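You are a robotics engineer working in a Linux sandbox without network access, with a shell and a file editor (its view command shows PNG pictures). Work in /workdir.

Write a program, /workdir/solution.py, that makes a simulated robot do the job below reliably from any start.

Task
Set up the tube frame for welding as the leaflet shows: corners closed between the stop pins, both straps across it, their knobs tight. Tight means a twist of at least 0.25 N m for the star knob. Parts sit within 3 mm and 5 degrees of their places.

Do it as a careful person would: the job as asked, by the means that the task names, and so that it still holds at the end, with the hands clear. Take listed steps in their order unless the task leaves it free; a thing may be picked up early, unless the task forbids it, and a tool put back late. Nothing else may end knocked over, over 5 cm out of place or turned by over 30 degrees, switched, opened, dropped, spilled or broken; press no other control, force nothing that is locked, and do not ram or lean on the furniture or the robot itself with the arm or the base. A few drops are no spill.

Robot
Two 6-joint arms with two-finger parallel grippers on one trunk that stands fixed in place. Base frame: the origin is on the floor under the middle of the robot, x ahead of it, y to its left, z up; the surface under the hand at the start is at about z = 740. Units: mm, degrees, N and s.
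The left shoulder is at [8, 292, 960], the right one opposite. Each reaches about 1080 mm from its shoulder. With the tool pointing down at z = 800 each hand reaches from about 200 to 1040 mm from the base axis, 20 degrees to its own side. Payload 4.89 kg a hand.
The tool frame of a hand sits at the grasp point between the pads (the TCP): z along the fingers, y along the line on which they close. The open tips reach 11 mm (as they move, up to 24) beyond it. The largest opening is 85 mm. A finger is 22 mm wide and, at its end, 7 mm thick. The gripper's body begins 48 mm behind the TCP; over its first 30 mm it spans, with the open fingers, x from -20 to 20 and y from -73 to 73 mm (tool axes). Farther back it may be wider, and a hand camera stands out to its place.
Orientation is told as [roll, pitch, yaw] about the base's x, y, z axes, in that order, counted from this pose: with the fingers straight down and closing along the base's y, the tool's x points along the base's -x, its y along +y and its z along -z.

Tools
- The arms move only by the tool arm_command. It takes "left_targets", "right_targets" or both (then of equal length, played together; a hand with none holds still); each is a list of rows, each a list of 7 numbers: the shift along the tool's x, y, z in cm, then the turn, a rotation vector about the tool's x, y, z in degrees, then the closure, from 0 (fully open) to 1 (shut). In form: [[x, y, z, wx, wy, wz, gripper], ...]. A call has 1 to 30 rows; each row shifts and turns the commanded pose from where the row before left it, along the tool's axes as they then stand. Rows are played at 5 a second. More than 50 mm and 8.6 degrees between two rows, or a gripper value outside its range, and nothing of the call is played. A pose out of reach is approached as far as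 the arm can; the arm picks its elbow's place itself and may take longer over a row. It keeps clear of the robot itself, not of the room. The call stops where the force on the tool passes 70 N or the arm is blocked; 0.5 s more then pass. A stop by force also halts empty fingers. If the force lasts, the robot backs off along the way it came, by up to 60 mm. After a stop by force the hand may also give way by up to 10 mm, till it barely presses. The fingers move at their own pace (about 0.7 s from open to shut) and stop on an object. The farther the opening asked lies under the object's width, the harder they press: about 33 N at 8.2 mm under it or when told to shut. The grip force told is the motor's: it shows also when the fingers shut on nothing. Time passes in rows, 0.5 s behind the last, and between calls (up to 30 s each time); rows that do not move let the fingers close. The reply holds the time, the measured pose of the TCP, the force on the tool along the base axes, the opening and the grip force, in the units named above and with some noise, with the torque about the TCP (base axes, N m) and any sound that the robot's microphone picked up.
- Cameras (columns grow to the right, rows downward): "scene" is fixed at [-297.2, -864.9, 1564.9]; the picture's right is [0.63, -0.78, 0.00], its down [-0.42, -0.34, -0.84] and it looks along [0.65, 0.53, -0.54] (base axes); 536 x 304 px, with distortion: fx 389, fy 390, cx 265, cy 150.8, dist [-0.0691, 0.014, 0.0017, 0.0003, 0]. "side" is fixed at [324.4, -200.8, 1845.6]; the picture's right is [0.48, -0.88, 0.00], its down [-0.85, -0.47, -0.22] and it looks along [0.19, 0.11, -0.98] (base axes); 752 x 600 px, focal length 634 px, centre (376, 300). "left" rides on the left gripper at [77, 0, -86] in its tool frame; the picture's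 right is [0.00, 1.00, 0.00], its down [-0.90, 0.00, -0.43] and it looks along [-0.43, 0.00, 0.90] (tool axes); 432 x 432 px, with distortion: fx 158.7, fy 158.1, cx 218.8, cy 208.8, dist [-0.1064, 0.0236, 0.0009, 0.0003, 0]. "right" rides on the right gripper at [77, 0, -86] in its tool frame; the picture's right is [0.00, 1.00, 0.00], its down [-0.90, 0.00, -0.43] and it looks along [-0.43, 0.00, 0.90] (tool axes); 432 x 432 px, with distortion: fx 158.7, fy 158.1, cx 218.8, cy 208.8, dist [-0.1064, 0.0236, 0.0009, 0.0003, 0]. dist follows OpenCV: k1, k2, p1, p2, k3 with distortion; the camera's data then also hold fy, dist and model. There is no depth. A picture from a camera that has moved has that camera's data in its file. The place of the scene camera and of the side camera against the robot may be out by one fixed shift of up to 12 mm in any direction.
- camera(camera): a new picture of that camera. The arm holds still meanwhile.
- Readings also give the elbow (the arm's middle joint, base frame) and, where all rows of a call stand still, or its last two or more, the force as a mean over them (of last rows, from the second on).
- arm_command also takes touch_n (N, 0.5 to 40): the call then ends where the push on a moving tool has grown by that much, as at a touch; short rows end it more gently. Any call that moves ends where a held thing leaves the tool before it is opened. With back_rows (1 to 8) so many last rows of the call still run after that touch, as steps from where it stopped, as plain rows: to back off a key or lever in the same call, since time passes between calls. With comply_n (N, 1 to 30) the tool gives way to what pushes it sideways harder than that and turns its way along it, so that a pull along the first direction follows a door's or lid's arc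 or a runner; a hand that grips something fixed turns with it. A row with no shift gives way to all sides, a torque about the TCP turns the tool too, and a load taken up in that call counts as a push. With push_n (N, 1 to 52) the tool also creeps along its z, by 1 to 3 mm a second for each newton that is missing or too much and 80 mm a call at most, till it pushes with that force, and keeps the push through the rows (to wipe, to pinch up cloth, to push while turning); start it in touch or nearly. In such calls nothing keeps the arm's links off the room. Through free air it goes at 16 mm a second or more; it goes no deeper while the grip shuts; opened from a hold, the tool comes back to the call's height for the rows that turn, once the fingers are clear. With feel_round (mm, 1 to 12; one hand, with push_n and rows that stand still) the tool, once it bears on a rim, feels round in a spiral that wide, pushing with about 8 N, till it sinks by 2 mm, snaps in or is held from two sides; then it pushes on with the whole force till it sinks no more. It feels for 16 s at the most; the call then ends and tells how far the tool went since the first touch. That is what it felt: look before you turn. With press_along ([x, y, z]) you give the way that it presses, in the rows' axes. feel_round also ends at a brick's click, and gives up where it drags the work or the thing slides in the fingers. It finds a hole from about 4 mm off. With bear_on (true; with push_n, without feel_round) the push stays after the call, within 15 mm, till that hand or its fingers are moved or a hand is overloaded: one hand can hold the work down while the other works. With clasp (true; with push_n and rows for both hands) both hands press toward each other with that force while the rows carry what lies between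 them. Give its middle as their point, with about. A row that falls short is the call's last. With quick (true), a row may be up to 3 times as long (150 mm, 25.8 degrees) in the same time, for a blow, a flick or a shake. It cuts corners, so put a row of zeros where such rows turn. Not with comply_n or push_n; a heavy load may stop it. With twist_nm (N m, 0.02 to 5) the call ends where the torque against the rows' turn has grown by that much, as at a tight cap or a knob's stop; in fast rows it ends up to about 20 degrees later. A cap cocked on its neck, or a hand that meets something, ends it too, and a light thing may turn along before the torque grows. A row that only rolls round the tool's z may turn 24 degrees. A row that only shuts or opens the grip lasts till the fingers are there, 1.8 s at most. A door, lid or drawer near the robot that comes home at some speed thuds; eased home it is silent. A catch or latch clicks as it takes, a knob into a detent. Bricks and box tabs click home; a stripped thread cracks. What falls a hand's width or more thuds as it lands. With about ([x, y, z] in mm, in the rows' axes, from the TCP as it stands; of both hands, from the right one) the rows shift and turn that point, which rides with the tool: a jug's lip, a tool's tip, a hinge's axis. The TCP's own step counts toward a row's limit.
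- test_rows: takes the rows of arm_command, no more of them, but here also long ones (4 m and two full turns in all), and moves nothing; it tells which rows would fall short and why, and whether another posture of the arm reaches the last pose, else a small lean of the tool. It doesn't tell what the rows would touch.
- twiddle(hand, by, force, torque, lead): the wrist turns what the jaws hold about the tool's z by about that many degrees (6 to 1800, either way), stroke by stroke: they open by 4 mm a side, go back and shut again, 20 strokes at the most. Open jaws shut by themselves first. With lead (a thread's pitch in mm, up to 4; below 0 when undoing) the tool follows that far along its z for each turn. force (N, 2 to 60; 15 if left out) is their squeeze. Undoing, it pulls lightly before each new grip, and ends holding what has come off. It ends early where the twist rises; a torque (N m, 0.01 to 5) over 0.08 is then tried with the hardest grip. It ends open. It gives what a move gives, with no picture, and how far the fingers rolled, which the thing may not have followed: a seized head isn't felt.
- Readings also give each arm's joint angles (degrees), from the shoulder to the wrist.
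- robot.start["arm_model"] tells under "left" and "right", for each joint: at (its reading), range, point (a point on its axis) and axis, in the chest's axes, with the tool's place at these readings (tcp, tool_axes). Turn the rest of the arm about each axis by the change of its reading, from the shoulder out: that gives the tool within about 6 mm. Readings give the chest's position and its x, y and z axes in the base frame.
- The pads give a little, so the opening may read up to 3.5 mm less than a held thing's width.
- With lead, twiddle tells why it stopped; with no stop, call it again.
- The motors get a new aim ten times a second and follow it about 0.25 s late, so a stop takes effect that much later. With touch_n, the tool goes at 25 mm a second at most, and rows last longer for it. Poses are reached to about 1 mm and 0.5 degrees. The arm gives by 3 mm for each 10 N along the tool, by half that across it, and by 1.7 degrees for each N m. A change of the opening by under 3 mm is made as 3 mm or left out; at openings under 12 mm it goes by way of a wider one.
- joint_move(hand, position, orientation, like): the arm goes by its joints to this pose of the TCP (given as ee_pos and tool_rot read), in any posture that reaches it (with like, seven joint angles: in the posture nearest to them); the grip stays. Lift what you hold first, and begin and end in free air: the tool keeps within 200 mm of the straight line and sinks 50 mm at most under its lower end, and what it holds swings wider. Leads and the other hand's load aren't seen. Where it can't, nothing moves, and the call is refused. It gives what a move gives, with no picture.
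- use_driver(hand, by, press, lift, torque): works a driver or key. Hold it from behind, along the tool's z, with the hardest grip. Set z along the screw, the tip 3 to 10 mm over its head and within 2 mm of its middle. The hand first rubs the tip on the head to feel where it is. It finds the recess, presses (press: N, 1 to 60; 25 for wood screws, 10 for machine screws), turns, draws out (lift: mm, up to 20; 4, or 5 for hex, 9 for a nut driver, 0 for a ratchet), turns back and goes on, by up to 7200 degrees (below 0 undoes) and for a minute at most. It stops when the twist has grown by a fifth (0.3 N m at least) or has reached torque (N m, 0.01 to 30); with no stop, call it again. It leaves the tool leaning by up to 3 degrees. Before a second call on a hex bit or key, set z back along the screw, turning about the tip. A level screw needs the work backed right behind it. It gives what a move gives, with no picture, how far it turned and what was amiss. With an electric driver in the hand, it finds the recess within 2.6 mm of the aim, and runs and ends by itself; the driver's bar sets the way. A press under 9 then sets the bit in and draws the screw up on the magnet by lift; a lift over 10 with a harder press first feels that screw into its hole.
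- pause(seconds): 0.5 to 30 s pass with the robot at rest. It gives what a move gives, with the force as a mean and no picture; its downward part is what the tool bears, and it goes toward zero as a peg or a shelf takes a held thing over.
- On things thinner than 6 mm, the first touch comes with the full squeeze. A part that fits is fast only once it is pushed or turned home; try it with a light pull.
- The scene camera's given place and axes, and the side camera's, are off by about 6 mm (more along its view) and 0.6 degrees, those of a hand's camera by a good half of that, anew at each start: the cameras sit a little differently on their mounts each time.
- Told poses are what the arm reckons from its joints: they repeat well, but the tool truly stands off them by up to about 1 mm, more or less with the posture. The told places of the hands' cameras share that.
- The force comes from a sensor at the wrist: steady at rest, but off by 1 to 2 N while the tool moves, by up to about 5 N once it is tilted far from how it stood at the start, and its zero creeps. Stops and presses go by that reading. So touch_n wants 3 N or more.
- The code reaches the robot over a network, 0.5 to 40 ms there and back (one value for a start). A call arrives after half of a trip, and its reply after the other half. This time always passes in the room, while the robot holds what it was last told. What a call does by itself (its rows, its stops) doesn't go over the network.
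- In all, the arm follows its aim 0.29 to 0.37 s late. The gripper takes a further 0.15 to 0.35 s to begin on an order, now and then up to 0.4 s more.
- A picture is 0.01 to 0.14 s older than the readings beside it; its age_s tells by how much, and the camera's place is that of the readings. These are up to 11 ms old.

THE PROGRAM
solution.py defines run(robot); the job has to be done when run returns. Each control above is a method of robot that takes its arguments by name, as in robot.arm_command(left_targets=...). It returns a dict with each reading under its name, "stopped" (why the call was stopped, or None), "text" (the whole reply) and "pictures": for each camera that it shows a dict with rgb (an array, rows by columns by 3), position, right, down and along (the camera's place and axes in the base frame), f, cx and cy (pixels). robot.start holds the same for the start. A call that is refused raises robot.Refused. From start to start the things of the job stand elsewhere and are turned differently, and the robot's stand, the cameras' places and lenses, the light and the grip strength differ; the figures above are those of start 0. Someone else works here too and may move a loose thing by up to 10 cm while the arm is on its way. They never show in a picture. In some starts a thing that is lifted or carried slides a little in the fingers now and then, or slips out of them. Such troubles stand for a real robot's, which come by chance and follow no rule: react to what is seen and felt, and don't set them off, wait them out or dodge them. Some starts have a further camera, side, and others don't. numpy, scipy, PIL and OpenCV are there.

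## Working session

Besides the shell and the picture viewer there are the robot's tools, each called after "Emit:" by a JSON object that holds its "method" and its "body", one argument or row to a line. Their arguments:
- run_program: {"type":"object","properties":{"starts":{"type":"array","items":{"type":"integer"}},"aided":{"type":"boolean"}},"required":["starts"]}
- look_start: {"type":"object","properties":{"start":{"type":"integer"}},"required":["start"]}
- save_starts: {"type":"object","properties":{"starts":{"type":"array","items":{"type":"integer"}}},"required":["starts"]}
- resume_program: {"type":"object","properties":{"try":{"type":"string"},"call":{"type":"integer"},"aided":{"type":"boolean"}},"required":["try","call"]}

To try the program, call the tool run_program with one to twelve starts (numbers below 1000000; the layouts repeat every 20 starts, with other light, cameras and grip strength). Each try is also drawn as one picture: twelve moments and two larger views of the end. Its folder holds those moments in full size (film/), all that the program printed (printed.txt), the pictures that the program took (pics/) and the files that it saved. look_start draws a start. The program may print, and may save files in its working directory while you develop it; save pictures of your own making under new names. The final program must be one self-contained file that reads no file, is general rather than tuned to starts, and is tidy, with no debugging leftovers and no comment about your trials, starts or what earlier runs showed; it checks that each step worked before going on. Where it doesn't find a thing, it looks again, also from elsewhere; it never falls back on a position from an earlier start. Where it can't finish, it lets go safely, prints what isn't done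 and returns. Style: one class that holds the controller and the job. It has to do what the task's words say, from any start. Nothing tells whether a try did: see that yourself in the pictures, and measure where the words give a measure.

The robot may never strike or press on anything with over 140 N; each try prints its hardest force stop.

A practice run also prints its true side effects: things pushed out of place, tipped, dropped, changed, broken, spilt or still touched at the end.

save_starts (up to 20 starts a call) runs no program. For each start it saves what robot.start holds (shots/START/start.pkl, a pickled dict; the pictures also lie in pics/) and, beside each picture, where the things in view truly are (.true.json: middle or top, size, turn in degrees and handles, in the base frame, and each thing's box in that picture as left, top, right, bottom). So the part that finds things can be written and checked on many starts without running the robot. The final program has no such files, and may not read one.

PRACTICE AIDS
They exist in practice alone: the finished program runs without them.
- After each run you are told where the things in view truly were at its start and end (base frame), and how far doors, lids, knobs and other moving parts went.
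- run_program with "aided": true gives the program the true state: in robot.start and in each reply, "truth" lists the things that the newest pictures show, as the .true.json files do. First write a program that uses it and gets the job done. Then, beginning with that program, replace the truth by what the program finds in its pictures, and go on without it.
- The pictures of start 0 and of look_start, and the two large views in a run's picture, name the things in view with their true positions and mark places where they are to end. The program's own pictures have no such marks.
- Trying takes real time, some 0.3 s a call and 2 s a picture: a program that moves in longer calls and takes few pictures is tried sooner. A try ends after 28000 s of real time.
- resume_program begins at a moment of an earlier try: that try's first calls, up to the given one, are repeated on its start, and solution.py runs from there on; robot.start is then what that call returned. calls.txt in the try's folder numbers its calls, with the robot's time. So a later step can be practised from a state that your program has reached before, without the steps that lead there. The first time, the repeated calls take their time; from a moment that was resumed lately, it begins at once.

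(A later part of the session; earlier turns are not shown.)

```bash
cd /workdir && sed -n 1,400p src/d_job.py
```

```text
# ----------------------------------------------------------------- the job

class Setback(Exception):
    """A step did not work out as planned."""


class FrameSetter:
    def __init__(self, robot):
        self.robot = robot
        self.reading = robot.start
        self.base = {hand: np.add(robot.start["chest position"], robot.start["arm_model"][hand]["point"][0])
                     for hand in SIDE}
        self.opening = dict.fromkeys(SIDE, FULL_OPENING)
        self.mount = dict.fromkeys(SIDE, np.eye(4))
        self.white = dict.fromkeys(SIDE, np.zeros(3))
        self.rng = np.random.default_rng(0)
        self.hand = "right"     # the hand at work; the other one is parked
        self.held = None        # the part in that hand, with its pose in the tool's frame
        self.things = []        # all else that is known to be on the table, the plate first
        self.spots = None       # points of the table among the things, for setting parts down
        self.tight = set()      # the studs whose knobs are tight, by their y on the plate

    @property
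    def plate(self):
        return self.things[0].pose

    @property
    def table(self):
        return self.plate[2, 3] - PLATE_HEIGHT

    # ---- the arms

    def read(self, name):
        return np.array(self.reading[f"{self.hand}_{name}"], float)

    def tool(self, hand=None):
        hand = hand or self.hand
        turn = Rotation.from_euler("xyz", self.reading[f"{hand}_tool_rot"], degrees=True)
        return pose(self.reading[f"{hand}_ee_pos"], turn.as_rotvec(degrees=True)) @ DOWN

    def posture(self, hand, tools):
        """For tool poses: their lean, their yaw within the wrist's range, the wrist's twist and the arm's stretch."""
        fingers = tools[..., :3, 2]
        lean = -righting(-fingers)
        upright = pose(turn=-lean) @ tools @ DOWN
        arm = tools[..., :3, 3] - WRIST_BACK * fingers - self.base[hand]
        bearing = np.degrees(np.arctan2(arm[..., 1], arm[..., 0]))
        twist = (np.degrees(np.arctan2(upright[..., 1, 0], upright[..., 0, 0])) - bearing + 180) % 360 - 180
        link = unit(np.cross(fingers, np.cross(UP, arm)))
        return SimpleNamespace(lean=lean, yaw=bearing + twist, twist=twist,
                               stretch=norm(arm - WRIST_LINK * link, axis=-1))

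    def way(self, hand, start, end, step=49, turn=8):
        """The poses after start up to end, on a straight line, with the wrist keeping off its stop."""
        ends = [(tool, self.posture(hand, tool)) for tool in (start, end)]
        a, b = (np.r_[tool[:3, 3], posture.lean, posture.yaw] for tool, posture in ends)
        gap = b - a
        count = int(max(norm(gap[:3]) / step, (norm(gap[3:6]) + abs(gap[6])) / turn)) + 1
        between = np.linspace(a, b, count + 1)[1:]
        return pose(between[:, :3], between[:, 3:6]) @ spin(between[:, 6]) @ DOWN

    def rows(self, hand, tools, **limits):
        path = [self.tool(hand)]
        for tool in tools:
            path.extend(self.way(hand, path[-1], tool, **limits))
        steps = inv(path[:-1]) @ np.array(path[1:])
        closure = np.full(len(steps), 1 - self.opening[hand] / FULL_OPENING)
        return np.c_[steps[:, :3, 3] / 10, turn_of(steps), closure].tolist()

    def follow(self, tools, **options):
        """Move through these poses; gives why the arm stopped early, or None."""
        rows = self.rows(self.hand, tools)
        for first in range(0, len(rows), 30):
            self.reading = self.robot.arm_command(**{f"{self.hand}_targets": rows[first:first + 30]}, **options)
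            stopped = self.reading["stopped"]
            if self.held and ("left the tool" in (stopped or "") or self.read("opening") < 6):
                kind, self.held = self.held.kind, None
                raise Setback(f"the {kind} slipped out of the fingers")
            if stopped:
                return stopped
        return None

    def set_opening(self, opening):
        self.opening[self.hand] = float(np.clip(opening, 0, FULL_OPENING))
        self.follow([self.tool()])

    def upward(self, tool):
        """The way up along the pads' faces."""
        return unit(UP - tool[2, 1] * tool[:3, 1])

    def room(self, tool, cloud, things):
        points = transform(tool, cloud)
        return min(clearance(things, points).min(), points[:, 2].min() - self.table)

    def raised(self, tool, margin):
        """The pose, raised until the hand and its load keep this far from everything."""
        if not self.things:
            return tool
        openings = [self.read("opening")] + [self.opening[self.hand]] * (not self.held)
        cloud = np.concatenate([gripper_points(int(opening)) for opening in openings])
        if self.held:
            cloud = np.r_[cloud, transform(self.held.pose, self.held.shape.skin)]
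        while (lack := margin - self.room(tool, cloud, self.things)) > 0:
            tool = moved(tool, max(lack, 2) * UP)
        return tool

    def travel(self, end, step=45, margin=24):
        """Go up, over whatever is in the way, and down to this pose."""
        start = self.tool()
        tools = np.array([self.raised(tool, margin) for tool in [start, *self.way(self.hand, start, end, step, 7.5)]])
        rows_apart = np.abs(np.subtract.outer(range(len(tools)), range(len(tools))))
        tools[:, 2, 3] = (tools[:, 2, 3] - 0.4 * step * np.maximum(rows_apart - 1, 0)).max(1)
        rise, sink = self.way(self.hand, start, tools[0], step), self.way(self.hand, tools[-1], end, step)
        stopped = self.follow([*rise, *tools, tools[-1], *sink])
        if stopped:
            raise Setback(stopped)
        if norm(self.tool()[:3, 3] - end[:3, 3]) > 10:
            raise Setback("the hand did not get where it was sent")

    def park(self):
        rest = pose(self.base[self.hand] + (440, 140 * SIDE[self.hand], 70)) @ DOWN
        if norm(self.tool()[:3, 3] - rest[:3, 3]) > 20:
            self.travel(rest)

    def use(self, hand):
        if hand != self.hand:
            self.park()
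            self.hand = hand

    def reachable(self, hand, tool):
        """Ask the robot about a leaning pose; the stretch and the twist tell all about an upright one."""
        if tilt(-tool[:3, 2]) < 17:
            return True
        if hand != self.hand:
            self.park()
        rows = self.rows(hand, [tool], step=300, turn=30)
        return "every row is in reach" in self.robot.test_rows(**{f"{hand}_targets": rows})["text"]

    # ---- looking

    def look(self):
        picture = self.robot.camera(camera=self.hand)["pictures"][self.hand]
        return make_view(picture, self.mount[self.hand], self.white[self.hand], self.tool(), self.read("opening"))

    def look_from(self, tool):
        """A picture, with the fingers open, from this pose or the nearest one that is free and in reach."""
        self.opening[self.hand] = FULL_OPENING
        inward = unit((self.base[self.hand] - tool[:3, 3]) * (1, 1, 0))
        while self.posture(self.hand, self.raised(tool, 24)).stretch > ARM_LENGTH - 10:
            tool = moved(tool, 15 * inward)
        self.travel(self.raised(tool, 24))
        return self.look()

    def find_plate(self):
        """Look along the table for the grid of holes, then from right above it."""
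        for y in (0, 250, -200):
            where = np.array([660, y, 770.0])
            for _ in range(3):
                found = find_grid(self.look_from(pose(where + (20, 0, 200)) @ DOWN), where[2])
                if found is None:
                    break
                plate, lead = found
                if lead >= 3:
                    return plate if plate[0, 0] > 0 else plate @ spin(180)
                where = plate[:3, 3]
        raise Setback("the plate was not found")

    def calibrate(self, plate):
        """Find how this hand's camera sits, and its white, from views of the plate; gives the plate's pose."""
        for lift in (0, 25, 50):
            views = [self.look_from(pose(plate[:3, 3] + shift + lift * UP, turn) @ DOWN)
                     for shift, turn in CALIBRATION_STANCES]
            mount, where, error = solve_mount(views, plate)
            if error < 0.25:
                steel = transform(where, HOLES + (14, 14, 0))
                white = np.median([sample(view.log, project(view, steel)) for view in views], (0, 1))
                self.mount[self.hand], self.white[self.hand] = mount, white - white[1]
                return where
        raise Setback("the hand camera could not be calibrated")

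    def survey(self):
        """Pictures of this hand's side of the table."""
        mirror = np.array([1, SIDE[self.hand], 1])
        return [self.look_from(pose(self.plate[:3, 3] + mirror * shift, turn) @ DOWN) for shift, turn in SURVEY_STANCES]

    def look_round(self, point):
        """Three pictures of a place, from different sides."""
        above = np.r_[point[:2], self.plate[2, 3] + 140]
        stretch = {hand: self.posture(hand, pose(above + (110, 0, 0)) @ DOWN).stretch for hand in SIDE}
        if stretch[self.hand] > ARM_LENGTH:
            self.use(min(stretch, key=stretch.get))
        return [self.look_from(pose(above + shift) @ DOWN) for shift in ((10, 100, 0), (130, 0, 0), (10, -100, 0))]

    def area(self, middle=None):
        """Places to search, as x, y and z in the plate's frame: all the table, or a part round a point."""
        low, high = np.array([-260, -620, -26.0]), np.array([440, 700, 64.0])
        if middle is not None:
            near = transform(inv(self.plate), middle[None])[0, :2]
            low[:2], high[:2] = near - 260, near + 260
        return [np.arange(a, b, AREA_STEP) for a, b in zip(low, high)]

    def lacking(self):
        """The kinds of all things whose whereabouts aren't known, one entry for each."""
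        needed = Counter({"block": 1, **{kind: len(goals) for kind, goals in STEPS.items()}})
        return list((needed - Counter(thing.kind for thing in self.things)).elements())

    def forget(self, thing):
        self.things = [other for other in self.things if other is not thing]

    def take_stock(self, views, area):
        """Check the known things against new pictures and search these for the rest; gives the doubtful finds."""
        for thing in [thing for thing in self.things if thing.kind in ("block", *STEPS)]:
            seen = fit(thing, views, self.things, RESTING if thing.resting else FREE)
            close = [view for view in views if nearness(view, thing.pose[:3, 3]) > 0.7
                     and sample(view.free, project(view, thing.pose[:3, 3]))]
            if len(close) < 2 or seen.edges_seen < 40:
                continue
            if likeness(seen) < (0.7 if self.goal_of(thing) is not None else 1.05):
                self.forget(thing)
            elif convincing(seen):
                thing.pose = seen.pose
        doubtful = []
        for kind in self.lacking():
            found = search(kind, views, self.things, area, self.rng)
            (self.things if convincing(found) else doubtful).append(found)
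        return doubtful

    def complete_stock(self, doubtful):
        """Look closer at doubtful finds, then over the whole table, until no part is missing."""
        for everywhere in (False, True):
            if everywhere and self.lacking():
                views = self.look_round(self.plate[:3, 3])
                for hand in sorted(SIDE, key=self.hand.__ne__):
                    self.use(hand)
                    views += self.survey()
                doubtful = self.take_stock(views, self.area())
            for find in doubtful:
                if find.kind in self.lacking() and find.colour_match > 0.2:
                    self.take_stock(self.look_round(find.pose[:3, 3]), self.area(find.pose[:3, 3]))

    def look_again(self, point):
        self.complete_stock(self.take_stock(self.look_round(point), self.area(point)))

    def get_ready(self):
        """Find the plate, calibrate both cameras, and find everything on the table."""
        self.use("left")
        self.things = [new_thing("plate", self.find_plate())]
        plates, views = [], []
        for hand in SIDE:
            self.use(hand)
            plates.append(self.calibrate(self.plate))
            self.things[0].pose = pose(np.mean(plates, 0)[:3, 3], turn_of(np.mean(plates, 0)))
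            views += self.survey()
        for kind in ("leaflet", "tin"):
            found = search_standing(kind, views, self.things, self.area(), self.rng)
            if likeness(found) > 0.75:
                self.things.append(found)
        self.complete_stock(self.take_stock(views, self.area()))
        corners = np.concatenate([transform(thing.pose, thing.shape.points) for thing in self.things])[:, :2]
        spots = grid(*[np.arange(low, high, 20) for low, high in zip(corners.min(0), corners.max(0))], [self.table])
        self.spots = spots[Delaunay(corners).find_simplex(spots[:, :2]) >= 0]

    # ---- choosing a grip

    def effort(self, hand, tools, openings, floor):
        """How awkward each of these tool poses is for an arm; infinite where it can't be taken."""
        corners = np.array([gripper_corners(opening) for opening in openings])
        lowest = (tools[..., 2, :3] @ corners.transpose(0, 2, 1)).min(-1) + tools[..., 2, 3]
        slant = tilt(-tools[..., :3, 2])
        possible = (slant < 62) & (lowest > floor + 1.2)
        cost = np.full(possible.shape, np.inf)
        if possible.any():
            posture = self.posture(hand, tools[possible])
            cost[possible] = np.where(
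                (np.abs(posture.twist) < 155) & (posture.stretch < ARM_LENGTH),
                slant[possible] / 5 + np.abs(posture.twist) / 90 + 2 * ramp(posture.stretch, 770, ARM_LENGTH), np.inf)
        return cost

    def crowding(self, hand, tool, width, things):
        """The cost of tight quarters for a grip at this pose, and the opening to use there."""
        for play, cost in ((11, 0), (6, 4)):
            room = clearance(things, transform(tool, gripper_points(width + play))).min()
            if room > 1.2:
                return cost + 3 * ramp(room, 5, 1.2) if self.reachable(hand, tool) else np.inf, width + play
        return np.inf, None

    def best_grip(self, hand, grips, stations, things, limit=np.inf):
        """The cheapest grip that serves each station, given as (the part's possible poses, the floor's height)."""
        tools, widths, grip_cost = (np.array(column) for column in zip(*grips))
        costs = [self.effort(hand, poses[None] @ tools[:, None], widths + 5, floor) for poses, floor in stations]
        openings = {}
        for _ in range(1200):
            total = grip_cost + sum(cost.min(1) for cost in costs)
            best = total.argmin()
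            if not total[best] < limit:
                break
            choices = [(k, best, cost[best].argmin()) for k, cost in enumerate(costs)]
            unchecked = [choice for choice in choices if choice not in openings]
            if not unchecked:
                return SimpleNamespace(hand=hand, grip=tools[best], width=widths[best], cost=total[best],
                                       poses=[stations[k][0][i] for k, _, i in choices],
                                       openings=[openings[choice] for choice in choices])
            k, _, i = unchecked[0]
            extra, openings[k, best, i] = self.crowding(hand, stations[k][0][i] @ tools[best], widths[best], things)
            costs[k][best, i] += extra
        return None

    def plan(self, parts, goals, floor):
        """The best way for either hand to bring one of these parts to one of these poses, or None."""
        best = None
        for hand, part in product(sorted(SIDE, key=self.hand.__ne__), parts):
            others = [thing for thing in self.things if thing is not part]
            over_it = transform(part.pose, part.shape.skin) + np.arange(8, 40, 8)[:, None, None] * UP
            if clearance([other for other in others if other.kind in STEPS], over_it).min() < -3:
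                continue
            extra = 3 * (hand != self.hand) + norm(part.pose[:3, 3] - self.plate[:3, 3]) / 100
            grips = [(tool, width, cost + extra) for tool, width, cost in part.shape.grips]
            stations = [(part.pose @ part.shape.same, self.table), (goals, floor)]
            option = self.best_grip(hand, grips, stations, others, best.cost if best else np.inf)
            if option:
                option.part, best = part, option
        return best

    def lay_bys(self, model, lean, others, near):
        """Poses on free bits of the table for a part that leans so far from upright."""
        poses = []
        for turn in (spin(np.arange(0, 360, 30))[:, None] @ pose(turn=lean * model.lean_axes)).reshape(-1, 4, 4):
            skin = transform(turn, model.skin)
            places = self.spots + (1.5 + lean % 90 / 9 - skin[:, 2].min()) * UP
            room = clearance(others, places[:, None] + skin[::len(skin) // 40]).min(1)
            merit = np.where(room > 10, room - norm(places - near, axis=1) / 12, -np.inf)
            poses += [moved(turn, places[k]) for k in np.argsort(-merit)[[0, 8]] if room[k] > 10]
        return np.array(poses).reshape(-1, 4, 4)

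    # ---- handling a part

    def pick(self, plan):
        """Take a last look at the part from just above it, then grip it."""
        part = plan.part
        part.pose = plan.poses[0]
        self.use(plan.hand)
        self.opening[self.hand] = plan.openings[0]
        up = self.upward(part.pose @ plan.grip)
        self.travel(moved(part.pose @ plan.grip, (60 + part.shape.radius / 5) * up))
        seen = fit(part, [self.look()], self.things, RESTING if part.resting else ASKEW)
        self.forget(part)
        if not convincing(seen) or (misfit(seen, part.pose) > (6, 8)).any():
            raise Setback(f"the {part.kind} is not where it was seen")

        target = seen.pose @ plan.grip
        stopped = (self.follow([moved(target, height * up) for height in (50, 34, 28)])
                   or self.follow([moved(target, height * up) for height in (22, 14, 7)], touch_n=8)
                   or self.follow([moved(target, height * up) for height in (3, 1, 0)], touch_n=8))
        if stopped and norm(self.tool()[:3, 3] - target[:3, 3]) > 2.5:
            raise Setback(f"the fingers met something on their way to the {part.kind}")
        self.set_opening(0)
        if abs(self.read("opening") - plan.width) > 4:
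            raise Setback(f"the fingers did not close on the {part.kind}")
        self.held = new_thing(part.kind, between_pads(inv(self.tool()) @ seen.pose, plan.grip))
        try:
            self.check_hold(self.look(), SHIFTED)
        except Setback:
            self.held = None
            raise

    def check_hold(self, view, doubt):
        """See how the part sits in the fingers; doubt tells in which ways it may have moved there."""
        guess = new_thing(self.held.kind, view.tool @ self.held.pose)
        axes = view.tool[:3, :3]
        firm = fit(guess, [view], self.things, FIRM, axes, (2, 2, 2))
        loose = fit(guess, [view], self.things, doubt, axes, (12, 9, 6, 4, 3, 2, 2, 2))
        seen = loose if loose.edge_match > firm.edge_match + 0.05 or misfit(firm, guess.pose)[0] > 1.2 else firm
        if seen.edge_match < 0.4:
            raise Setback(f"the {seen.kind} is not seen in the fingers as it should be")
        self.held.pose = inv(view.tool) @ seen.pose

    def carry(self, where, lift):
        """Bring the held part over a pose, gently."""
        margin = 9 + self.held.shape.radius / 12
        self.travel(moved(where, (lift + margin) * UP) @ inv(self.held.pose), 18, margin)

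    def lower(self, where, heights, touch):
        """Take the held part down through these heights over a pose; gives the height at which it ends."""
        self.follow([moved(where, height * UP) @ inv(self.held.pose) for height in heights], touch_n=touch)
        return self.height_over(where)

    def height_over(self, where):
        return (self.tool() @ self.held.pose)[2, 3] - where[2, 3]

    def insert(self, goal):
        """Bring the held part home to a pose, given in the plate's frame."""
        kind, depth, (touch, push) = self.held.kind, self.held.shape.depth, self.held.shape.forces
        self.carry(self.plate @ goal, depth)
        for _ in range(3):
            view = self.look()
            self.check_hold(view, SLID)
            load = new_thing(kind, view.tool @ self.held.pose)
            where = fit(self.things[0], [view], [*self.things, load], ANCHORED, reaches=(3, 2, 2)).pose @ goal
```

```bash
cd /workdir && sed -n '401,$p' src/d_job.py; cat src/z_dev.py; cat mk.sh
```

```text
            self.lower(where, [self.height_over(where), depth + 6, depth + 4], 10)
            heights = np.r_[depth + 2:depth - 4.1:-1, depth - 6:2:-2.5, min(2, depth - 5):-2.1 - touch / 3:-1]
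            height = self.lower(where, heights, touch)
            if 1.3 < height < depth + 3:
                feel = dict(feel_round=4) if height > depth - 4 else {}
                self.follow([self.tool()] * 8, push_n=push, **feel)
                height = self.height_over(where)
            if height < 1.8:
                return
            self.follow([moved(self.tool(), (depth + 12 - height) * share * UP) for share in (0.2, 0.6, 1, 1)])
        raise Setback(f"the {kind} does not go home")

    def let_go(self, opening):
        """Ease off, open, and draw back far enough to see the part; gives the part where it was left."""
        tool = self.tool()
        part = new_thing(self.held.kind, tool @ self.held.pose)
        pressing = self.read("contact_force")[2]
        if pressing > 6:
            self.follow([moved(tool, ARM_GIVE * pressing * UP)])
        self.held = None
        self.set_opening(opening)
        self.draw_back(60 + part.shape.radius / 5)
        return part

    def draw_back(self, distance):
        tool = self.tool()
        self.follow([moved(tool, step * self.upward(tool)) for step in (8, 30, distance, distance)])

    def confirm(self, part, goal):
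        """See that a part that was let go of lies in its place."""
        level = settled(part.shape, part.pose, self.things)
        if level is not None:
            part = fit(new_thing(part.kind, level, resting=True), [self.look()], self.things, RESTING)
        if not convincing(part) or (misfit(part, self.plate @ goal) > TOLERANCE).any():
            raise Setback(f"the {part.kind} is not seen in its place")
        self.things.append(part)

    def set_down(self, where, opening):
        self.carry(where, 0)
        self.lower(where, (8, 5, 3, 1.5, 0, -1), 4)
        self.let_go(opening + 14)

    def screw_on(self, goal):
        """Turn the knob between the jaws down its stud until it is tight."""
        start = self.tool()
        for _ in range(8):
            self.reading = self.robot.twiddle(hand=self.hand, by=600, force=20, torque=KNOB_TORQUE, lead=THREAD_LEAD)
            self.opening[self.hand] = float(self.read("opening"))
            stopped = self.reading["stopped"]
            if stopped:
                break
            lowest = (self.plate @ goal @ SHAPES["star knob"].grips_level)[2, 3]
            start[2, 3] = max(start[2, 3] - THREAD_LEAD * self.reading["fingers rolled"] / 360, lowest)
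            level = moved(self.tool(), start[:3, 3] - self.tool()[:3, 3], righting(-self.tool()[:3, 2]))
            self.follow([moved(level, 5 * UP)] * 2)
            self.follow([moved(level, 2 * UP), level])
        tool = self.tool()
        self.draw_back(60)
        if "torque asked for" not in (stopped or ""):
            raise Setback(stopped or "the star knob does not get tight")
        where = self.plate @ goal
        self.confirm(new_thing("star knob", pose(where[:3, 3], self.posture(self.hand, tool).yaw * UP)), goal)
        self.tight.add(goal[1, 3])

    # ---- the steps

    def goal_of(self, thing):
        """The place of the leaflet in which a thing lies, or None."""
        return next((goal for goal in STEPS.get(thing.kind, ())
                     if (misfit(thing, self.plate @ goal) <= TOLERANCE).all()), None)

    def open_steps(self):
        filled = [id(self.goal_of(thing)) for thing in self.things]
        return [(kind, goal) for kind, goals in STEPS.items() for goal in goals
                if id(goal) not in filled or (kind == "star knob" and goal[1, 3] not in self.tight)]

    def fill(self, kind, goal):
        """Put a part in its place or, where no grip allows that, turn it on the table so that one will."""
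        parts = [thing for thing in self.things if thing.kind == kind and self.goal_of(thing) is None]
        aim = goal
        if kind == "star knob":
            aim = moved(goal, THREAD_LENGTH * UP)
            for knob in [thing for thing in self.things if thing.kind == kind]:
                if (misfit(knob, self.plate @ moved(goal, THREAD_LENGTH / 2 * UP)) < (8, 8)).all():
                    return self.retighten(knob, goal)
        strays = [part for part in parts if not part.resting or part.pose[2, 3] > self.plate[2, 3]]
        parts = strays or parts
        plan = self.plan(parts, self.plate @ aim @ SHAPES[kind].same, self.plate[2, 3])
        if not plan:
            return self.turn_over(parts)
        self.pick(plan)
        self.insert(inv(self.plate) @ plan.poses[1])
        if kind != "star knob":
            return self.confirm(self.let_go(plan.openings[1]), goal)
        if tilt(-self.tool()[:3, 2]) > 2.5 or abs(self.held.pose[0, 3]) > 1.5:
            self.things.append(knob := self.let_go(plan.openings[1]))
            return self.retighten(knob, goal)
        self.held = None
        return self.screw_on(goal)

    def retighten(self, knob, goal):
        """Take a knob that is on its stud from straight above, and screw it on."""
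        where = moved(knob.pose, ((self.plate @ goal)[:3, 3] - knob.pose[:3, 3]) * (1, 1, 0), righting(knob.pose[:3, 2]))
        tools = where @ knob.shape.same @ knob.shape.grips_level
        self.use(min(SIDE, key=lambda hand: self.posture(hand, tools[0]).stretch + 200 * (hand != self.hand)))
        tool = tools[np.abs(self.posture(self.hand, tools).twist).argmin()]
        self.opening[self.hand] = 55
        self.travel(moved(tool, 40 * UP))
        if any(self.follow([moved(tool, (height + 3) * UP), moved(tool, height * UP)], touch_n=8) for height in (6, 0)):
            raise Setback("the fingers met something on their way to the star knob")
        self.forget(knob)
        self.screw_on(goal)

    def turn_over(self, parts):
        """Set one of these parts down in the open, as nearly upright as one grip allows."""
        for part in parts:
            others = [thing for thing in self.things if thing is not part]
            slant = tilt((part.pose @ part.shape.same)[:, :3, 2]).min()
            for lean in [lean for lean in part.shape.leans if lean <= max(slant - 20, 0)]:
                near = (part.pose[:3, 3] + self.plate[:3, 3]) / 2
                plan = self.plan([part], self.lay_bys(part.shape, lean, others, near), self.table)
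                if plan:
                    self.pick(plan)
                    self.set_down(plan.poses[1], plan.openings[1])
                    return self.look_again(plan.poses[1][:3, 3])
        raise Setback("no part for it can be gripped" if parts else "no part for it was found")

    def free_hand(self):
        """Set down whatever the hand holds, and open it."""
        if self.held:
            grips = [(inv(self.held.pose), int(self.read("opening")), 0)]
            for lean in self.held.shape.leans:
                goals = self.lay_bys(self.held.shape, lean, self.things, self.tool()[:3, 3])
                plan = self.best_grip(self.hand, grips, [(goals, self.table)], self.things)
                if plan:
                    return self.set_down(plan.poses[0], plan.openings[0])
            self.lower(self.tool() @ self.held.pose, np.arange(0, -120, -3), 4)
            self.let_go(self.read("opening") + 10)
        else:
            if self.opening[self.hand] == 0:
                self.set_opening(self.read("opening") + 10)
            self.draw_back(40)

    def recover(self):
        """After a setback, free the hand and see where everything is now."""
        places = [self.tool()[:3, 3]]
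        for _ in range(3):
            try:
                self.free_hand()
                places.append(self.tool()[:3, 3])
                views = self.look_round(places[0]) if norm((places[-1] - places[0])[:2]) > 80 else []
                doubtful = self.take_stock(views + self.look_round(places[-1]), self.area(places[-1]))
                return self.complete_stock(doubtful)
            except (Setback, self.robot.Refused) as trouble:
                print(f"While recovering: {trouble}.")

    def work(self):
        """Do the first open step until none is left; look over the plate after each kind of part."""
        tries = Counter()
        while steps := self.open_steps():
            kind, goal = steps[0]
            tries[id(goal)] += 1
            if tries[id(goal)] > MOST_TRIES:
                raise Setback(f"a {kind} could not be placed")
            try:
                self.fill(kind, goal)
                if kind != "long tube" and kind not in dict(self.open_steps()):
                    self.look_again(self.plate[:3, 3])
            except (Setback, self.robot.Refused) as trouble:
                print(f"Placing a {kind}: {trouble}.")
                self.recover()

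    def run(self):
        try:
            self.get_ready()
            self.work()
        except (Setback, self.robot.Refused) as trouble:
            print(f"Giving up: {trouble}.")
        with suppress(Setback, self.robot.Refused):
            if self.held:
                self.free_hand()
            self.park()
        for kind, goal in self.open_steps():
            print(f"Not done: the {kind} at ({goal[0, 3]:.0f}, {goal[1, 3]:.0f}) on the plate.")
        if not self.open_steps():
            print("The frame is set up and both knobs are tight.")


def run(robot):
    FrameSetter(robot).run()


import pickle, traceback, copy, os, time, glob
np.set_printoptions(suppress=True, precision=2, linewidth=220)
LOG = open('dev.txt', 'w')
def note(*a): print(*a, file=LOG, flush=True)
NAMES = {'stop pin': 'stop pin', 'long mitered tube': 'long tube', 'short mitered tube': 'short tube', 'clamp strap': 'strap', 'star knob': 'star knob'}
class Proxy:
    def __init__(s, r):
        s.r = r; s.start = dict(r.start); s.Refused = r.Refused; s.last = r.start; s.log = []; s.n = 0; s.job = None
    def camera(s, camera):
        o = s.r.camera(camera=camera); s.n += 1
        p = dict(o['pictures'][camera]); p.update(cam=camera, call=s.n, truth=o.get('truth'), read={k: v for k, v in s.last.items() if k not in ('pictures', 'truth', 'text', 'arm_model')})
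        p['things'] = [(t.kind, t.pose.copy(), t.resting) for t in s.job.things]; p['held'] = s.job.held and (s.job.held.kind, s.job.held.pose.copy())
        s.log.append(p); note('   pic', len(s.log) - 1, 'call', s.n); return o
    def test_rows(s, **k):
        s.n += 1; o = s.r.test_rows(**k); note('   test', o['text'][:150]); return o
    def __getattr__(s, name):
        def f(**k):
            s.n += 1; o = s.last = getattr(s.r, name)(**k); h = s.job.hand
            note('     c', s.n, 't%.0f' % o['time_s'], h[0], {a: b for a, b in k.items() if 'targets' not in a and a != 'hand'} or '', o[h + '_ee_pos'], o[h + '_tool_rot'], 'F', o[h + '_contact_force'], 'op', o[h + '_opening'], (o['stopped'] or '')[:70],
                 {a: b for a, b in o.items() if 'went' in a or 'rolled' in a or 'sound' in a} or '')
            return o
        return f
def tell(t):
    m = t.pose; s = '%s %s yaw %.1f tilt %.1f %s e%.2f c%.2f n%d' % (t.kind, m[:3, 3], np.degrees(np.arctan2(m[1, 0], m[0, 0])), tilt(m[:3, 2]), 'R' * t.resting, t.edge_match, t.colour_match, t.edges_seen)
    T = [x for x in (P.log and P.log[-1]['truth'] or []) if NAMES.get(x['name']) == t.kind]
    if T:
        x = min(T, key=lambda x: norm(m[:3, 3] - x['centre'])); s += ' | err %s yaw %s tilt %s' % (m[:3, 3] - x['centre'], x['yaw'], x['tilt'])
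    return s
DEPTH = [0]
def traced(f, name):
    def g(*a, **k):
        DEPTH[0] += 1
        try: r = f(*a, **k)
        finally: DEPTH[0] -= 1
        if not DEPTH[0] and r.edges_seen: note('  ', name, tell(r))
        return r
    return g
fit = traced(fit, 'fit'); search = traced(search, 'SEARCH'); search_standing = traced(search_standing, 'SEARCH')
STATES = {}
class Dev(FrameSetter):
    resumed = False
    def snapshot(s, what):
        STATES[round(s.reading['time_s'], 1), P.n] = dict(tool=s.tool(), base=s.base, opening=dict(s.opening), mount=dict(s.mount), white=dict(s.white), hand=s.hand, spots=s.spots, tight=set(s.tight), things=[(t.kind, t.pose.copy(), t.resting) for t in s.things], held=s.held and (s.held.kind, s.held.pose.copy()), what=what)
    def fill(s, kind, goal):
        s.snapshot('fill'); note('FILL', kind, goal[:2, 3], 'after call', P.n, 'cpu %.0f' % time.process_time())
        try: return super().fill(kind, goal)
        except Setback as e: note('SETBACK', e); raise
    def recover(s):
        s.snapshot('recover'); note('RECOVER after call', P.n); return super().recover()
    def plan(s, *a):
        t = time.process_time(); p = super().plan(*a)
        note('PLAN %.1fs' % (time.process_time() - t), p and (p.hand, round(float(p.cost), 1), p.grip[:3, 3], [(tilt(-(q @ p.grip)[:3, 2]).round().item(), s.posture(p.hand, q @ p.grip).yaw.round().item()) for q in p.poses], [int(o) for o in p.openings])); return p
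    def take_stock(s, *a):
        note('STOCK'); r = super().take_stock(*a); note('STOCK lacking', s.lacking()); return r
    def get_ready(s):
        if not s.resumed: super().get_ready()
        elif s.what == 'recover': s.recover()
if os.path.exists('/workdir/hook.py'): exec(open('/workdir/hook.py').read())
def run(robot):
    global P
    P = Proxy(robot); resumed = robot.start['time_s'] > 5
    if resumed: P.start['arm_model'] = pickle.load(open('/workdir/shots/0/start.pkl', 'rb'))['arm_model']
    P.job = job = Dev(P)
    if resumed:
        d, n = open('/workdir/resume.txt').read().split(); S = pickle.load(open(f'/workdir/runs/{d}/states.pkl', 'rb'))
        st = [v for k, v in S.items() if k[1] == int(n)][0]; P.n = int(n); st.pop('tool')
        vars(job).update(st); job.things = [new_thing(*t) for t in st['things']]; job.held = st['held'] and new_thing(*st['held']); job.resumed = True
    try: job.run()
    except Exception: traceback.print_exc(); traceback.print_exc(file=LOG)
    pickle.dump(P.log, open('log.pkl', 'wb')); pickle.dump(STATES, open('states.pkl', 'wb'))
    pickle.dump((job.mount, job.white, job.plate), open('cal.pkl', 'wb')); LOG.flush()
#!/bin/sh
cd /workdir; if [ "$1" = final ]; then cat src/[a-y]_*.py > solution.py; else cat src/[a-z]_*.py > solution.py; fi; python -m py_compile solution.py && wc -l solution.py
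```

```bash
cd /workdir && sed -n 225,400p runs/009_start3/dev.txt | cut -c1-200
```

```text
   fit long tube [614.   269.54 752.23] yaw -0.3 tilt 0.0 R e0.82 c0.85 n75 | err [0.   1.54 0.23] yaw 0.0 tilt 0
   fit long tube [674.89 178.43 752.23] yaw 174.1 tilt 180.0 R e0.90 c0.84 n98 | err [-0.11  0.43  0.23] yaw -6.0 tilt 0
   fit short tube [643.75 319.18 752.23] yaw 1.9 tilt 180.0 R e0.85 c0.70 n40 | err [-0.25  0.18  0.23] yaw -178.0 tilt 0
   fit short tube [547.49 384.27 752.23] yaw -8.6 tilt 180.0 R e0.87 c0.65 n17 | err [0.49 2.27 0.23] yaw 173.0 tilt 0
   fit strap [ 703.48 -348.05  744.72] yaw 88.2 tilt 180.0 R e1.00 c0.98 n105 | err [-0.52 -0.05 -0.28] yaw -92.0 tilt 0
   fit strap [ 648.75 -384.42  744.73] yaw -96.7 tilt 0.0 R e0.96 c0.96 n86 | err [-1.25  0.58 -0.27] yaw -97.0 tilt 0
   fit star knob [ 818.03 -295.85  751.23] yaw 56.7 tilt 0.0 R e0.85 c0.65 n270 | err [-0.97  0.15  0.23] yaw -64.0 tilt 0
   fit star knob [ 784.79 -374.22  751.24] yaw 4.2 tilt 0.0 R e0.89 c0.69 n229 | err [-1.21 -0.22  0.24] yaw -56.0 tilt 0
   fit stop pin [764.15  59.77 776.22] yaw -149.9 tilt 0.0 R e0.97 c0.99 n160 | err [-0.85 -0.23  0.22] yaw -81.0 tilt 0
   fit stop pin [664.91 110.12 776.22] yaw 44.8 tilt 0.0 R e0.97 c0.98 n160 | err [-0.09  0.12  0.22] yaw -63.0 tilt 0
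   fit stop pin [564.78  60.91 776.24] yaw 45.2 tilt 0.0 R e0.99 c0.87 n107 | err [-0.22  0.91  0.24] yaw -50.0 tilt 0
   fit stop pin [ 764.31 -139.5   776.22] yaw 15.1 tilt 0.0 R e0.96 c1.00 n160 | err [-0.69  0.5   0.22] yaw -85.0 tilt 0
   fit stop pin [ 664.4  -190.18  776.25] yaw 14.8 tilt 0.0 R e0.95 c1.00 n160 | err [-0.6  -0.18 -0.75] yaw -73.0 tilt 0
   fit stop pin [ 564.24 -139.46  776.24] yaw -150.3 tilt 0.0 R e0.45 c0.77 n107 | err [-0.76  0.54 -1.76] yaw -57.0 tilt 0
STOCK lacking []
FILL long tube [74.3  0. ] after call 149 cpu 46
PLAN 0.0s ('right', 5.7, array([ 0.  ,  0.  , 14.94]), [(0.0, -6.0), (0.0, 90.0)], [36, 36])
     c 150 t275 r  [675.2, 179.1, 855.5] [-0.1, 0.0, -5.8] F [0.1, -0.3, 0.2] op 36.8  
   pic 50 call 151
   fit long tube [674.92 178.14 752.23] yaw -5.8 tilt 0.0 R e0.94 c0.95 n40 | err [-0.08  0.14  0.23] yaw -6.0 tilt 0
     c 152 t276 r  [674.8, 178.2, 794.8] [-0.1, 0.0, -5.8] F [-0.1, -0.7, 0.2] op 36.3  
     c 153 t278 r {'touch_n': 8} [674.9, 178.0, 774.3] [-0.1, 0.0, -6.3] F [0.3, -0.1, 0.2] op 36.3  
     c 154 t279 r {'touch_n': 8} [675.1, 178.2, 767.4] [0.1, 0.4, -5.8] F [0.1, -0.1, 0.3] op 36.3  
     c 155 t280 r  [675.1, 178.2, 767.4] [0.1, 0.4, -5.8] F [0.0, -0.9, 0.8] op 24.8  
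   pic 51 call 156
   fit long tube [674.59 178.22 752.23] yaw -5.8 tilt 0.1  e1.00 c0.88 n26 | err [-0.41  0.22 -0.77] yaw -6.0 tilt 0
   fit long tube [674.49 178.24 752.23] yaw -5.7 tilt 0.1  e1.00 c0.88 n26 | err [-0.51  0.24 -0.77] yaw -6.0 tilt 0
     c 157 t286 r  [738.4, -39.7, 844.6] [-0.3, 0.4, 89.6] F [0.5, -0.7, -3.9] op 24.8  
   pic 52 call 158
   fit long tube [738.16 -39.88 829.43] yaw 89.6 tilt 0.3  e0.93 c0.79 n24 | err [0.16 0.12 0.43] yaw 90.0 tilt 0
   fit long tube [738.15 -40.64 828.46] yaw 89.7 tilt 0.5  e0.84 c0.84 n25 | err [ 0.15 -0.64 -0.54] yaw 90.0 tilt 0
   fit plate [664.51 -39.45 771.98] yaw -0.1 tilt 0.0  e0.95 c0.00 n207
     c 159 t287 r {'touch_n': 10} [738.9, -38.9, 828.1] [0.1, 0.2, 90.2] F [0.2, -0.1, -3.8] op 24.8  
     c 160 t292 r {'touch_n': 6} [739.5, -39.4, 799.6] [-0.2, 0.3, 89.7] F [0.0, -0.4, -1.8] op 24.8 stopped in row 21 (right hand): the force on the tool changed by as mu 
     c 161 t294 r  [739.5, -39.4, 799.6] [-0.2, 0.3, 89.7] F [0.0, -0.1, 0.2] op 36.3  
     c 162 t295 r  [738.3, -39.8, 887.3] [-0.2, 0.3, 89.7] F [-0.1, 0.4, -0.1] op 36.3  
   pic 53 call 163
   fit long tube [739.01 -39.44 784.23] yaw 89.7 tilt 0.0 R e0.85 c0.87 n40 | err [-0.99  0.56  0.23] yaw 90.0 tilt 0
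FILL long tube [-74.3   0. ] after call 163 cpu 47
PLAN 0.0s ('right', 7.9, array([ 0.  ,  0.  , 14.94]), [(0.0, -0.0), (0.0, -90.0)], [36, 36])
     c 164 t300 r  [612.2, 267.9, 853.2] [-0.2, 0.1, -0.2] F [-0.1, 0.1, 0.1] op 36.3  
   pic 54 call 165
   fit long tube [613.19 268.24 752.23] yaw -0.3 tilt 0.0 R e0.99 c0.95 n40 | err [-0.81  0.24  0.23] yaw 0.0 tilt 0
     c 166 t301 r  [613.6, 268.5, 795.9] [0.1, 0.0, -0.2] F [-0.1, -0.2, 0.1] op 36.3  
     c 167 t302 r {'touch_n': 8} [612.7, 268.3, 774.3] [0.1, 0.0, -0.2] F [-0.1, -0.5, 0.0] op 36.3  
     c 168 t304 r {'touch_n': 8} [613.6, 267.8, 767.1] [0.1, 0.0, -0.7] F [0.1, 0.1, -0.2] op 36.3  
     c 169 t305 r  [613.6, 267.8, 767.2] [0.1, 0.0, -0.6] F [-0.1, 0.6, -0.2] op 25.2  
   pic 55 call 170
   fit long tube [613.13 267.94 752.23] yaw -0.4 tilt 0.1  e0.89 c0.88 n26 | err [-0.87 -0.06 -0.77] yaw 0.0 tilt 0
   fit long tube [613.1  267.97 752.23] yaw -0.4 tilt 0.1  e0.84 c0.88 n26 | err [-0.9  -0.03 -0.77] yaw 0.0 tilt 0
     c 171 t311 r  [590.1, -39.4, 845.1] [-0.1, -0.4, -90.1] F [-0.1, -0.3, -4.5] op 25.2  
   pic 56 call 172
   fit long tube [589.73 -39.07 830.13] yaw -89.9 tilt 0.4  e0.83 c0.84 n26 | err [-0.27  0.93 -0.87] yaw -90.0 tilt 0
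   fit long tube [590.16 -38.57 826.19] yaw -89.7 tilt 1.4  e0.87 c0.80 n28 | err [ 0.16  1.43 -4.81] yaw -90.0 tilt 0
   fit plate [664.19 -39.86 771.71] yaw -0.1 tilt 0.0  e0.94 c0.00 n176
     c 173 t312 r {'touch_n': 10} [590.0, -39.9, 828.5] [0.2, 0.1, -90.1] F [-0.2, -0.3, -3.8] op 25.2  
     c 174 t317 r {'touch_n': 6} [590.8, -40.2, 799.1] [-0.1, 0.0, -90.5] F [-0.2, 0.3, -2.7] op 25.2 stopped in row 21 (right hand): the force on the tool changed by as mu 
     c 175 t319 r  [590.7, -40.2, 799.1] [-0.1, 0.0, -90.5] F [-0.2, -0.1, -0.4] op 36.3  
     c 176 t320 r  [590.9, -40.3, 886.4] [-0.1, 0.0, -90.5] F [0.1, -0.1, -0.3] op 36.8  
   pic 57 call 177
   fit long tube [590.45 -40.37 784.23] yaw -90.4 tilt 0.0 R e0.98 c0.91 n40 | err [-0.55  0.63  0.23] yaw -90.0 tilt 0
FILL short tube [   0. -124.] after call 177 cpu 47
PLAN 0.1s ('left', 12.9, array([-29.  ,   0.  ,  14.94]), [(0.0, 1.0), (0.0, -180.0)], [36, 36])
     c 178 t325 r  [499.6, -560.2, 1028.8] [-0.1, 0.1, -0.1] F [0.3, -0.2, 0.2] op 36.3  
     c 179 t329 l  [671.9, 320.8, 845.3] [-0.1, 0.0, 1.3] F [-0.1, -0.5, -0.4] op 35.7  
   pic 58 call 180
   fit short tube [642.55 320.08 752.23] yaw -178.5 tilt 0.0 R e0.99 c0.94 n32 | err [-1.45  1.08  0.23] yaw -178.0 tilt 0
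     c 181 t330 l  [671.7, 321.4, 794.8] [-0.1, 0.0, 1.8] F [0.1, 0.0, -0.6] op 35.7  
     c 182 t332 l {'touch_n': 8} [671.0, 320.7, 773.8] [0.3, -0.3, 1.3] F [-0.1, 0.0, -0.3] op 35.7  
     c 183 t333 l {'touch_n': 8} [671.4, 321.0, 767.1] [-0.1, -0.1, 1.3] F [0.1, -0.1, -0.1] op 35.7  
     c 184 t334 l  [671.5, 321.0, 767.0] [0.1, 0.3, 1.3] F [-0.7, -0.5, 2.7] op 25.2  
   pic 59 call 185
   fit short tube [642.54 320.52 752.23] yaw -178.7 tilt 0.1  e0.81 c0.94 n32 | err [-1.46  0.52 -0.77] yaw -179.0 tilt 0
   fit short tube [642.54 320.52 752.23] yaw -178.7 tilt 0.1  e0.81 c0.94 n32 | err [-1.46  0.52 -0.77] yaw -179.0 tilt 0
     c 186 t341 l  [636.4, -163.1, 857.0] [0.5, 0.4, -179.8] F [0.1, 0.4, -2.8] op 24.8  
     c 187 t342 l  [636.7, -162.7, 841.8] [0.5, 0.4, -179.7] F [-0.1, 0.1, -3.1] op 24.8  
   pic 60 call 188
   fit short tube [ 665.27 -163.11  827.08] yaw 0.1 tilt 0.5  e0.94 c0.80 n26 | err [0.27 0.89 0.08] yaw 0.0 tilt 1
   fit short tube [ 665.75 -163.14  826.38] yaw -0.0 tilt 1.1  e0.88 c0.81 n27 | err [ 0.75  0.86 -0.62] yaw 0.0 tilt 1
   fit plate [664.89 -39.41 772.06] yaw -0.2 tilt 0.0  e0.97 c0.00 n184
     c 189 t344 l {'touch_n': 10} [635.4, -163.5, 828.7] [-0.2, 0.1, 179.8] F [0.5, 0.0, -2.7] op 24.8  
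     c 190 t348 l {'touch_n': 6} [637.0, -163.5, 808.9] [0.0, 0.7, -179.7] F [0.1, -0.8, -0.6] op 24.8 stopped in row 15 (left hand): the force on the tool changed by as muc 
     c 191 t350 l {'push_n': 12} [637.0, -163.5, 808.5] [-0.2, 0.9, -179.9] F [0.3, 0.1, 8.7] op 24.8  
     c 192 t351 l  [636.5, -163.3, 829.4] [-0.2, 0.6, -179.9] F [-0.6, -0.1, -3.1] op 24.8  
   pic 61 call 193
   fit short tube [ 665.37 -163.52  814.78] yaw -0.4 tilt 0.4  e0.22 c0.69 n27 | err [ 1.37  0.48 -5.22] yaw 0.0 tilt 9
   fit short tube [ 664.32 -163.23  818.72] yaw -0.2 tilt 8.3  e0.95 c0.83 n27 | err [ 0.32  0.77 -1.28] yaw 0.0 tilt 9
   fit plate [664.81 -39.28 772.24] yaw -0.2 tilt 0.0  e0.94 c0.00 n168
     c 194 t353 l {'touch_n': 10} [638.7, -162.9, 828.4] [0.0, -7.7, -179.9] F [0.2, -0.1, -2.8] op 24.8  
     c 195 t358 l {'touch_n': 6} [637.3, -163.4, 798.7] [0.1, -8.1, -179.9] F [0.2, -0.6, -2.8] op 24.8 stopped in row 21 (left hand): the force on the tool changed by as muc 
     c 196 t359 l  [637.3, -163.4, 798.8] [0.1, -8.1, -179.9] F [-0.2, -0.2, -0.4] op 36.3  
     c 197 t361 l  [637.4, -163.5, 876.4] [0.1, -8.1, -179.9] F [-0.2, -0.6, -0.9] op 36.3  
   pic 62 call 198
   fit short tube [ 661.71 -163.52  784.23] yaw -0.1 tilt 0.0 R e0.82 c0.70 n22 | err [-1.29  0.48  0.23] yaw 0.0 tilt 0
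SETBACK the short tube is not seen in its place
RECOVER after call 198
     c 199 t362 l  [637.3, -163.5, 916.1] [0.1, -8.1, -179.9] F [0.1, -0.5, -0.6] op 36.3  
     c 200 t369 l  [502.2, 560.6, 1031.2] [0.3, -0.1, -0.1] F [0.0, -0.3, -0.7] op 36.3  
     c 201 t373 r  [647.1, -63.5, 912.1] [-0.1, 0.1, -0.1] F [-0.5, -0.3, 0.3] op 85.3  
   pic 63 call 202
     c 203 t376 r  [767.7, -163.5, 911.6] [-0.1, 0.1, -0.1] F [-0.7, -1.0, 0.0] op 85.3  
   pic 64 call 204
     c 205 t378 r  [647.5, -263.4, 911.1] [0.2, -0.3, 0.4] F [0.2, -0.7, 0.0] op 85.3  
   pic 65 call 206
STOCK
   fit block [ 554.22 -340.18  750.24] yaw -90.1 tilt 0.0 R e0.93 c0.77 n130
   fit strap [ 703.67 -348.08  744.72] yaw 88.2 tilt 180.0 R e0.98 c1.00 n188 | err [-0.33 -0.08 -0.28] yaw -92.0 tilt 0
   fit strap [ 648.91 -384.5   744.73] yaw -96.7 tilt 0.0 R e0.98 c0.98 n177 | err [-1.09  0.5  -0.27] yaw -97.0 tilt 0
   fit star knob [ 818.5  -295.93  751.23] yaw 56.1 tilt 0.0 R e0.91 c0.70 n324 | err [-0.5   0.07  0.23] yaw -64.0 tilt 0
   fit star knob [ 784.95 -374.21  751.23] yaw 4.0 tilt 0.0 R e0.84 c0.71 n278 | err [-1.05 -0.21  0.23] yaw -56.0 tilt 0
   fit stop pin [764.73  59.71 776.22] yaw -149.9 tilt 0.0 R e0.98 c0.79 n77 | err [-0.27 -0.29  0.22] yaw -81.0 tilt 0
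   fit stop pin [664.99 110.   776.22] yaw 44.8 tilt 0.0 R e0.95 c0.94 n78 | err [-0.01  0.    0.22] yaw -63.0 tilt 0
   fit stop pin [564.95  60.38 776.24] yaw 45.2 tilt 0.0 R e0.85 c0.86 n58 | err [-0.05  0.38  0.24] yaw -50.0 tilt 0
   fit stop pin [ 764.6  -139.95  776.21] yaw 15.1 tilt 0.0 R e0.91 c0.84 n85 | err [-0.4   0.05  0.21] yaw -85.0 tilt 0
   fit stop pin [ 664.71 -190.1   776.25] yaw 14.8 tilt 0.0 R e0.82 c0.90 n167 | err [-0.29 -0.1  -0.75] yaw -73.0 tilt 0
   fit stop pin [ 564.1  -139.34  776.24] yaw -150.3 tilt 0.0 R e0.80 c0.95 n133 | err [-0.9   0.66 -1.76] yaw -57.0 tilt 1
   fit long tube [739.42 -40.   784.23] yaw 89.8 tilt 0.0 R e0.89 c0.81 n127 | err [-0.58  0.    0.23] yaw 90.0 tilt 0
   fit long tube [590.7  -39.65 784.22] yaw -90.6 tilt 0.0 R e0.54 c0.79 n119 | err [-0.3  -0.65  0.22] yaw -90.0 tilt 0
   SEARCH short tube [ 662.75 -163.7   784.23] yaw -0.2 tilt 0.0 R e0.92 c0.75 n74 | err [-0.25  0.3   0.23] yaw 0.0 tilt 0
STOCK lacking []
FILL short tube [  0. 124.] after call 206 cpu 50
PLAN 0.1s ('left', 12.4, array([-29.  ,   0.  ,  14.94]), [(0.0, -7.0), (0.0, -0.0)], [36, 36])
     c 207 t383 r  [498.6, -559.8, 1030.3] [-0.1, 0.2, -0.1] F [-0.1, -0.3, -0.3] op 85.3  
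     c 208 t386 l  [575.1, 378.0, 845.4] [-0.3, -0.3, -7.2] F [-0.2, -0.2, -0.6] op 36.3  
   pic 66 call 209
   fit short tube [546.07 382.39 752.23] yaw 172.4 tilt 0.0 R e0.96 c0.93 n32 | err [-0.93  0.39  0.23] yaw 173.0 tilt 0
     c 210 t388 l  [575.0, 379.3, 795.4] [-0.1, 0.1, -7.8] F [0.0, -0.3, -0.1] op 36.3  
     c 211 t389 l {'touch_n': 8} [574.8, 378.4, 774.0] [0.4, 0.0, -7.7] F [0.0, -0.2, -0.6] op 36.3  
     c 212 t390 l {'touch_n': 8} [574.9, 378.5, 766.8] [-0.1, 0.2, -7.7] F [-0.3, -0.3, -0.1] op 36.3  
     c 213 t392 l  [575.0, 378.4, 766.7] [-0.1, 0.1, -7.3] F [0.0, -0.5, -0.9] op 24.8  
   pic 67 call 214
   fit short tube [546.01 382.01 752.23] yaw 172.4 tilt 0.1  e0.95 c0.93 n30 | err [-0.99  0.01 -0.77] yaw 173.0 tilt 0
   fit short tube [545.96 382.   752.23] yaw 172.4 tilt 0.1  e0.95 c0.93 n30 | err [-1.04  0.   -0.77] yaw 173.0 tilt 0
     c 215 t397 l  [692.8, 84.6, 840.9] [-0.3, -0.1, 0.0] F [-0.5, 0.3, -2.9] op 24.8  
   pic 68 call 216
   fit short tube [663.71  84.81 826.32] yaw 179.7 tilt 0.4  e1.00 c0.79 n27 | err [-0.29  0.81 -0.68] yaw 180.0 tilt 0
   fit short tube [663.37  84.79 825.62] yaw 179.6 tilt 0.8  e0.99 c0.78 n28 | err [-0.63  0.79 -1.38] yaw 180.0 tilt 0
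   fit plate [663.82 -39.12 771.69] yaw -0.1 tilt 0.0  e0.97 c0.00 n184
     c 217 t399 l {'touch_n': 10} [692.8, 84.7, 828.1] [0.0, 0.2, 0.0] F [-0.4, -0.1, -3.1] op 24.8  
     c 218 t402 l {'touch_n': 6} [692.7, 84.9, 808.2] [-0.1, 0.7, 0.5] F [-0.5, -0.3, -2.1] op 24.8 stopped in row 15 (left hand): the force on the tool changed by as muc 
     c 219 t405 l {'push_n': 12} [693.0, 84.8, 808.1] [0.3, 0.6, 0.6] F [-2.0, 0.8, 7.2] op 24.8  
     c 220 t406 l  [693.0, 84.7, 830.2] [0.0, 0.1, 0.6] F [0.1, 0.0, -3.0] op 24.8  
   pic 69 call 221
   fit short tube [663.6   84.7  815.73] yaw -179.3 tilt 0.0  e0.18 c0.70 n27 | err [-2.4   0.7  -5.27] yaw -180.0 tilt 9
   fit short tube [665.08  84.55 819.54] yaw -179.8 tilt 8.6  e0.95 c0.83 n27 | err [-0.92  0.55 -1.46] yaw -180.0 tilt 9
   fit plate [663.98 -39.38 771.7 ] yaw -0.1 tilt 0.0  e0.97 c0.00 n167
     c 222 t408 l {'touch_n': 10} [690.3, 84.7, 828.1] [0.1, -8.5, 0.0] F [-0.2, -0.2, -3.2] op 24.8  
     c 223 t411 l {'touch_n': 6} [690.2, 84.9, 808.7] [0.0, -8.0, 0.2] F [-0.7, 0.1, -2.1] op 24.8 stopped in row 14 (left hand): the force on the tool changed by as muc 
     c 224 t414 l {'push_n': 12} [690.3, 84.8, 808.7] [-0.2, -8.2, 0.3] F [-4.8, 2.7, 6.9] op 24.8  
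     c 225 t415 l  [690.9, 84.8, 831.1] [-0.2, -8.3, 0.3] F [-0.2, -0.1, -3.2] op 24.8  
   pic 70 call 226
   fit short tube [664.66  84.26 816.45] yaw 180.0 tilt 0.3  e0.47 c0.52 n27 | err [-2.34  0.26 -4.55] yaw -180.0 tilt 10
   fit short tube [666.36  84.99 820.11] yaw 179.8 tilt 9.1  e0.84 c0.66 n33 | err [-0.64  0.99 -0.89] yaw -180.0 tilt 10
   fit plate [663.81 -39.18 771.74] yaw -0.1 tilt 0.0  e0.98 c0.00 n157
     c 227 t417 l {'touch_n': 10} [686.6, 84.9, 827.8] [0.1, -17.5, 0.2] F [-0.4, 0.3, -3.1] op 24.8  
     c 228 t420 l {'touch_n': 6} [686.2, 84.5, 808.9] [0.1, -17.2, 0.2] F [0.1, 0.1, -1.8] op 24.8 stopped in row 14 (left hand): the force on the tool changed by as muc 
     c 229 t422 l {'push_n': 12} [687.7, 84.5, 808.7] [0.1, -17.1, 0.4] F [-4.6, 2.5, 7.3] op 24.8  
     c 230 t424 l  [688.4, 84.3, 831.2] [0.1, -17.2, 0.3] F [-0.4, 0.1, -3.7] op 24.8  
SETBACK the short tube does not go home
RECOVER after call 230
   test every row is in reach
     c 232 t428 l  [701.7, 205.9, 785.3] [0.3, -17.4, -29.5] F [0.1, 0.4, -2.7] op 24.8  
     c 233 t430 l {'touch_n': 4} [701.4, 206.0, 767.6] [0.3, -17.8, -30.1] F [-0.3, 0.5, -0.4] op 24.8  
     c 234 t431 l  [701.4, 205.9, 766.7] [0.3, -17.2, -30.1] F [0.3, 0.2, -0.6] op 48.7  
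     c 235 t433 l  [701.3, 205.9, 844.5] [0.3, -17.3, -30.1] F [0.0, 0.3, -0.9] op 48.7  
     c 236 t436 l  [698.7, 184.3, 912.5] [0.0, -0.1, -0.1] F [-0.1, -0.1, -0.8] op 85.3  
   pic 71 call 237
     c 238 t438 l  [818.6, 84.7, 911.6] [-0.2, 0.1, 0.3] F [-0.1, 0.4, -0.7] op 85.3  
   pic 72 call 239
     c 240 t440 l  [698.7, -15.0, 911.8] [-0.2, 0.0, -0.2] F [-0.4, -0.1, -0.5] op 85.3  
   pic 73 call 241
     c 242 t443 l  [710.8, 305.6, 912.6] [0.2, 0.1, 0.2] F [-0.2, 0.2, -0.7] op 85.3  
   pic 74 call 243
     c 244 t446 l  [830.7, 205.4, 911.9] [0.1, -0.1, -0.3] F [0.0, 0.2, -0.7] op 85.3  
   pic 75 call 245
     c 246 t448 l  [711.6, 105.3, 911.8] [0.0, -0.1, 0.2] F [0.1, 0.0, -0.7] op 85.3  
```

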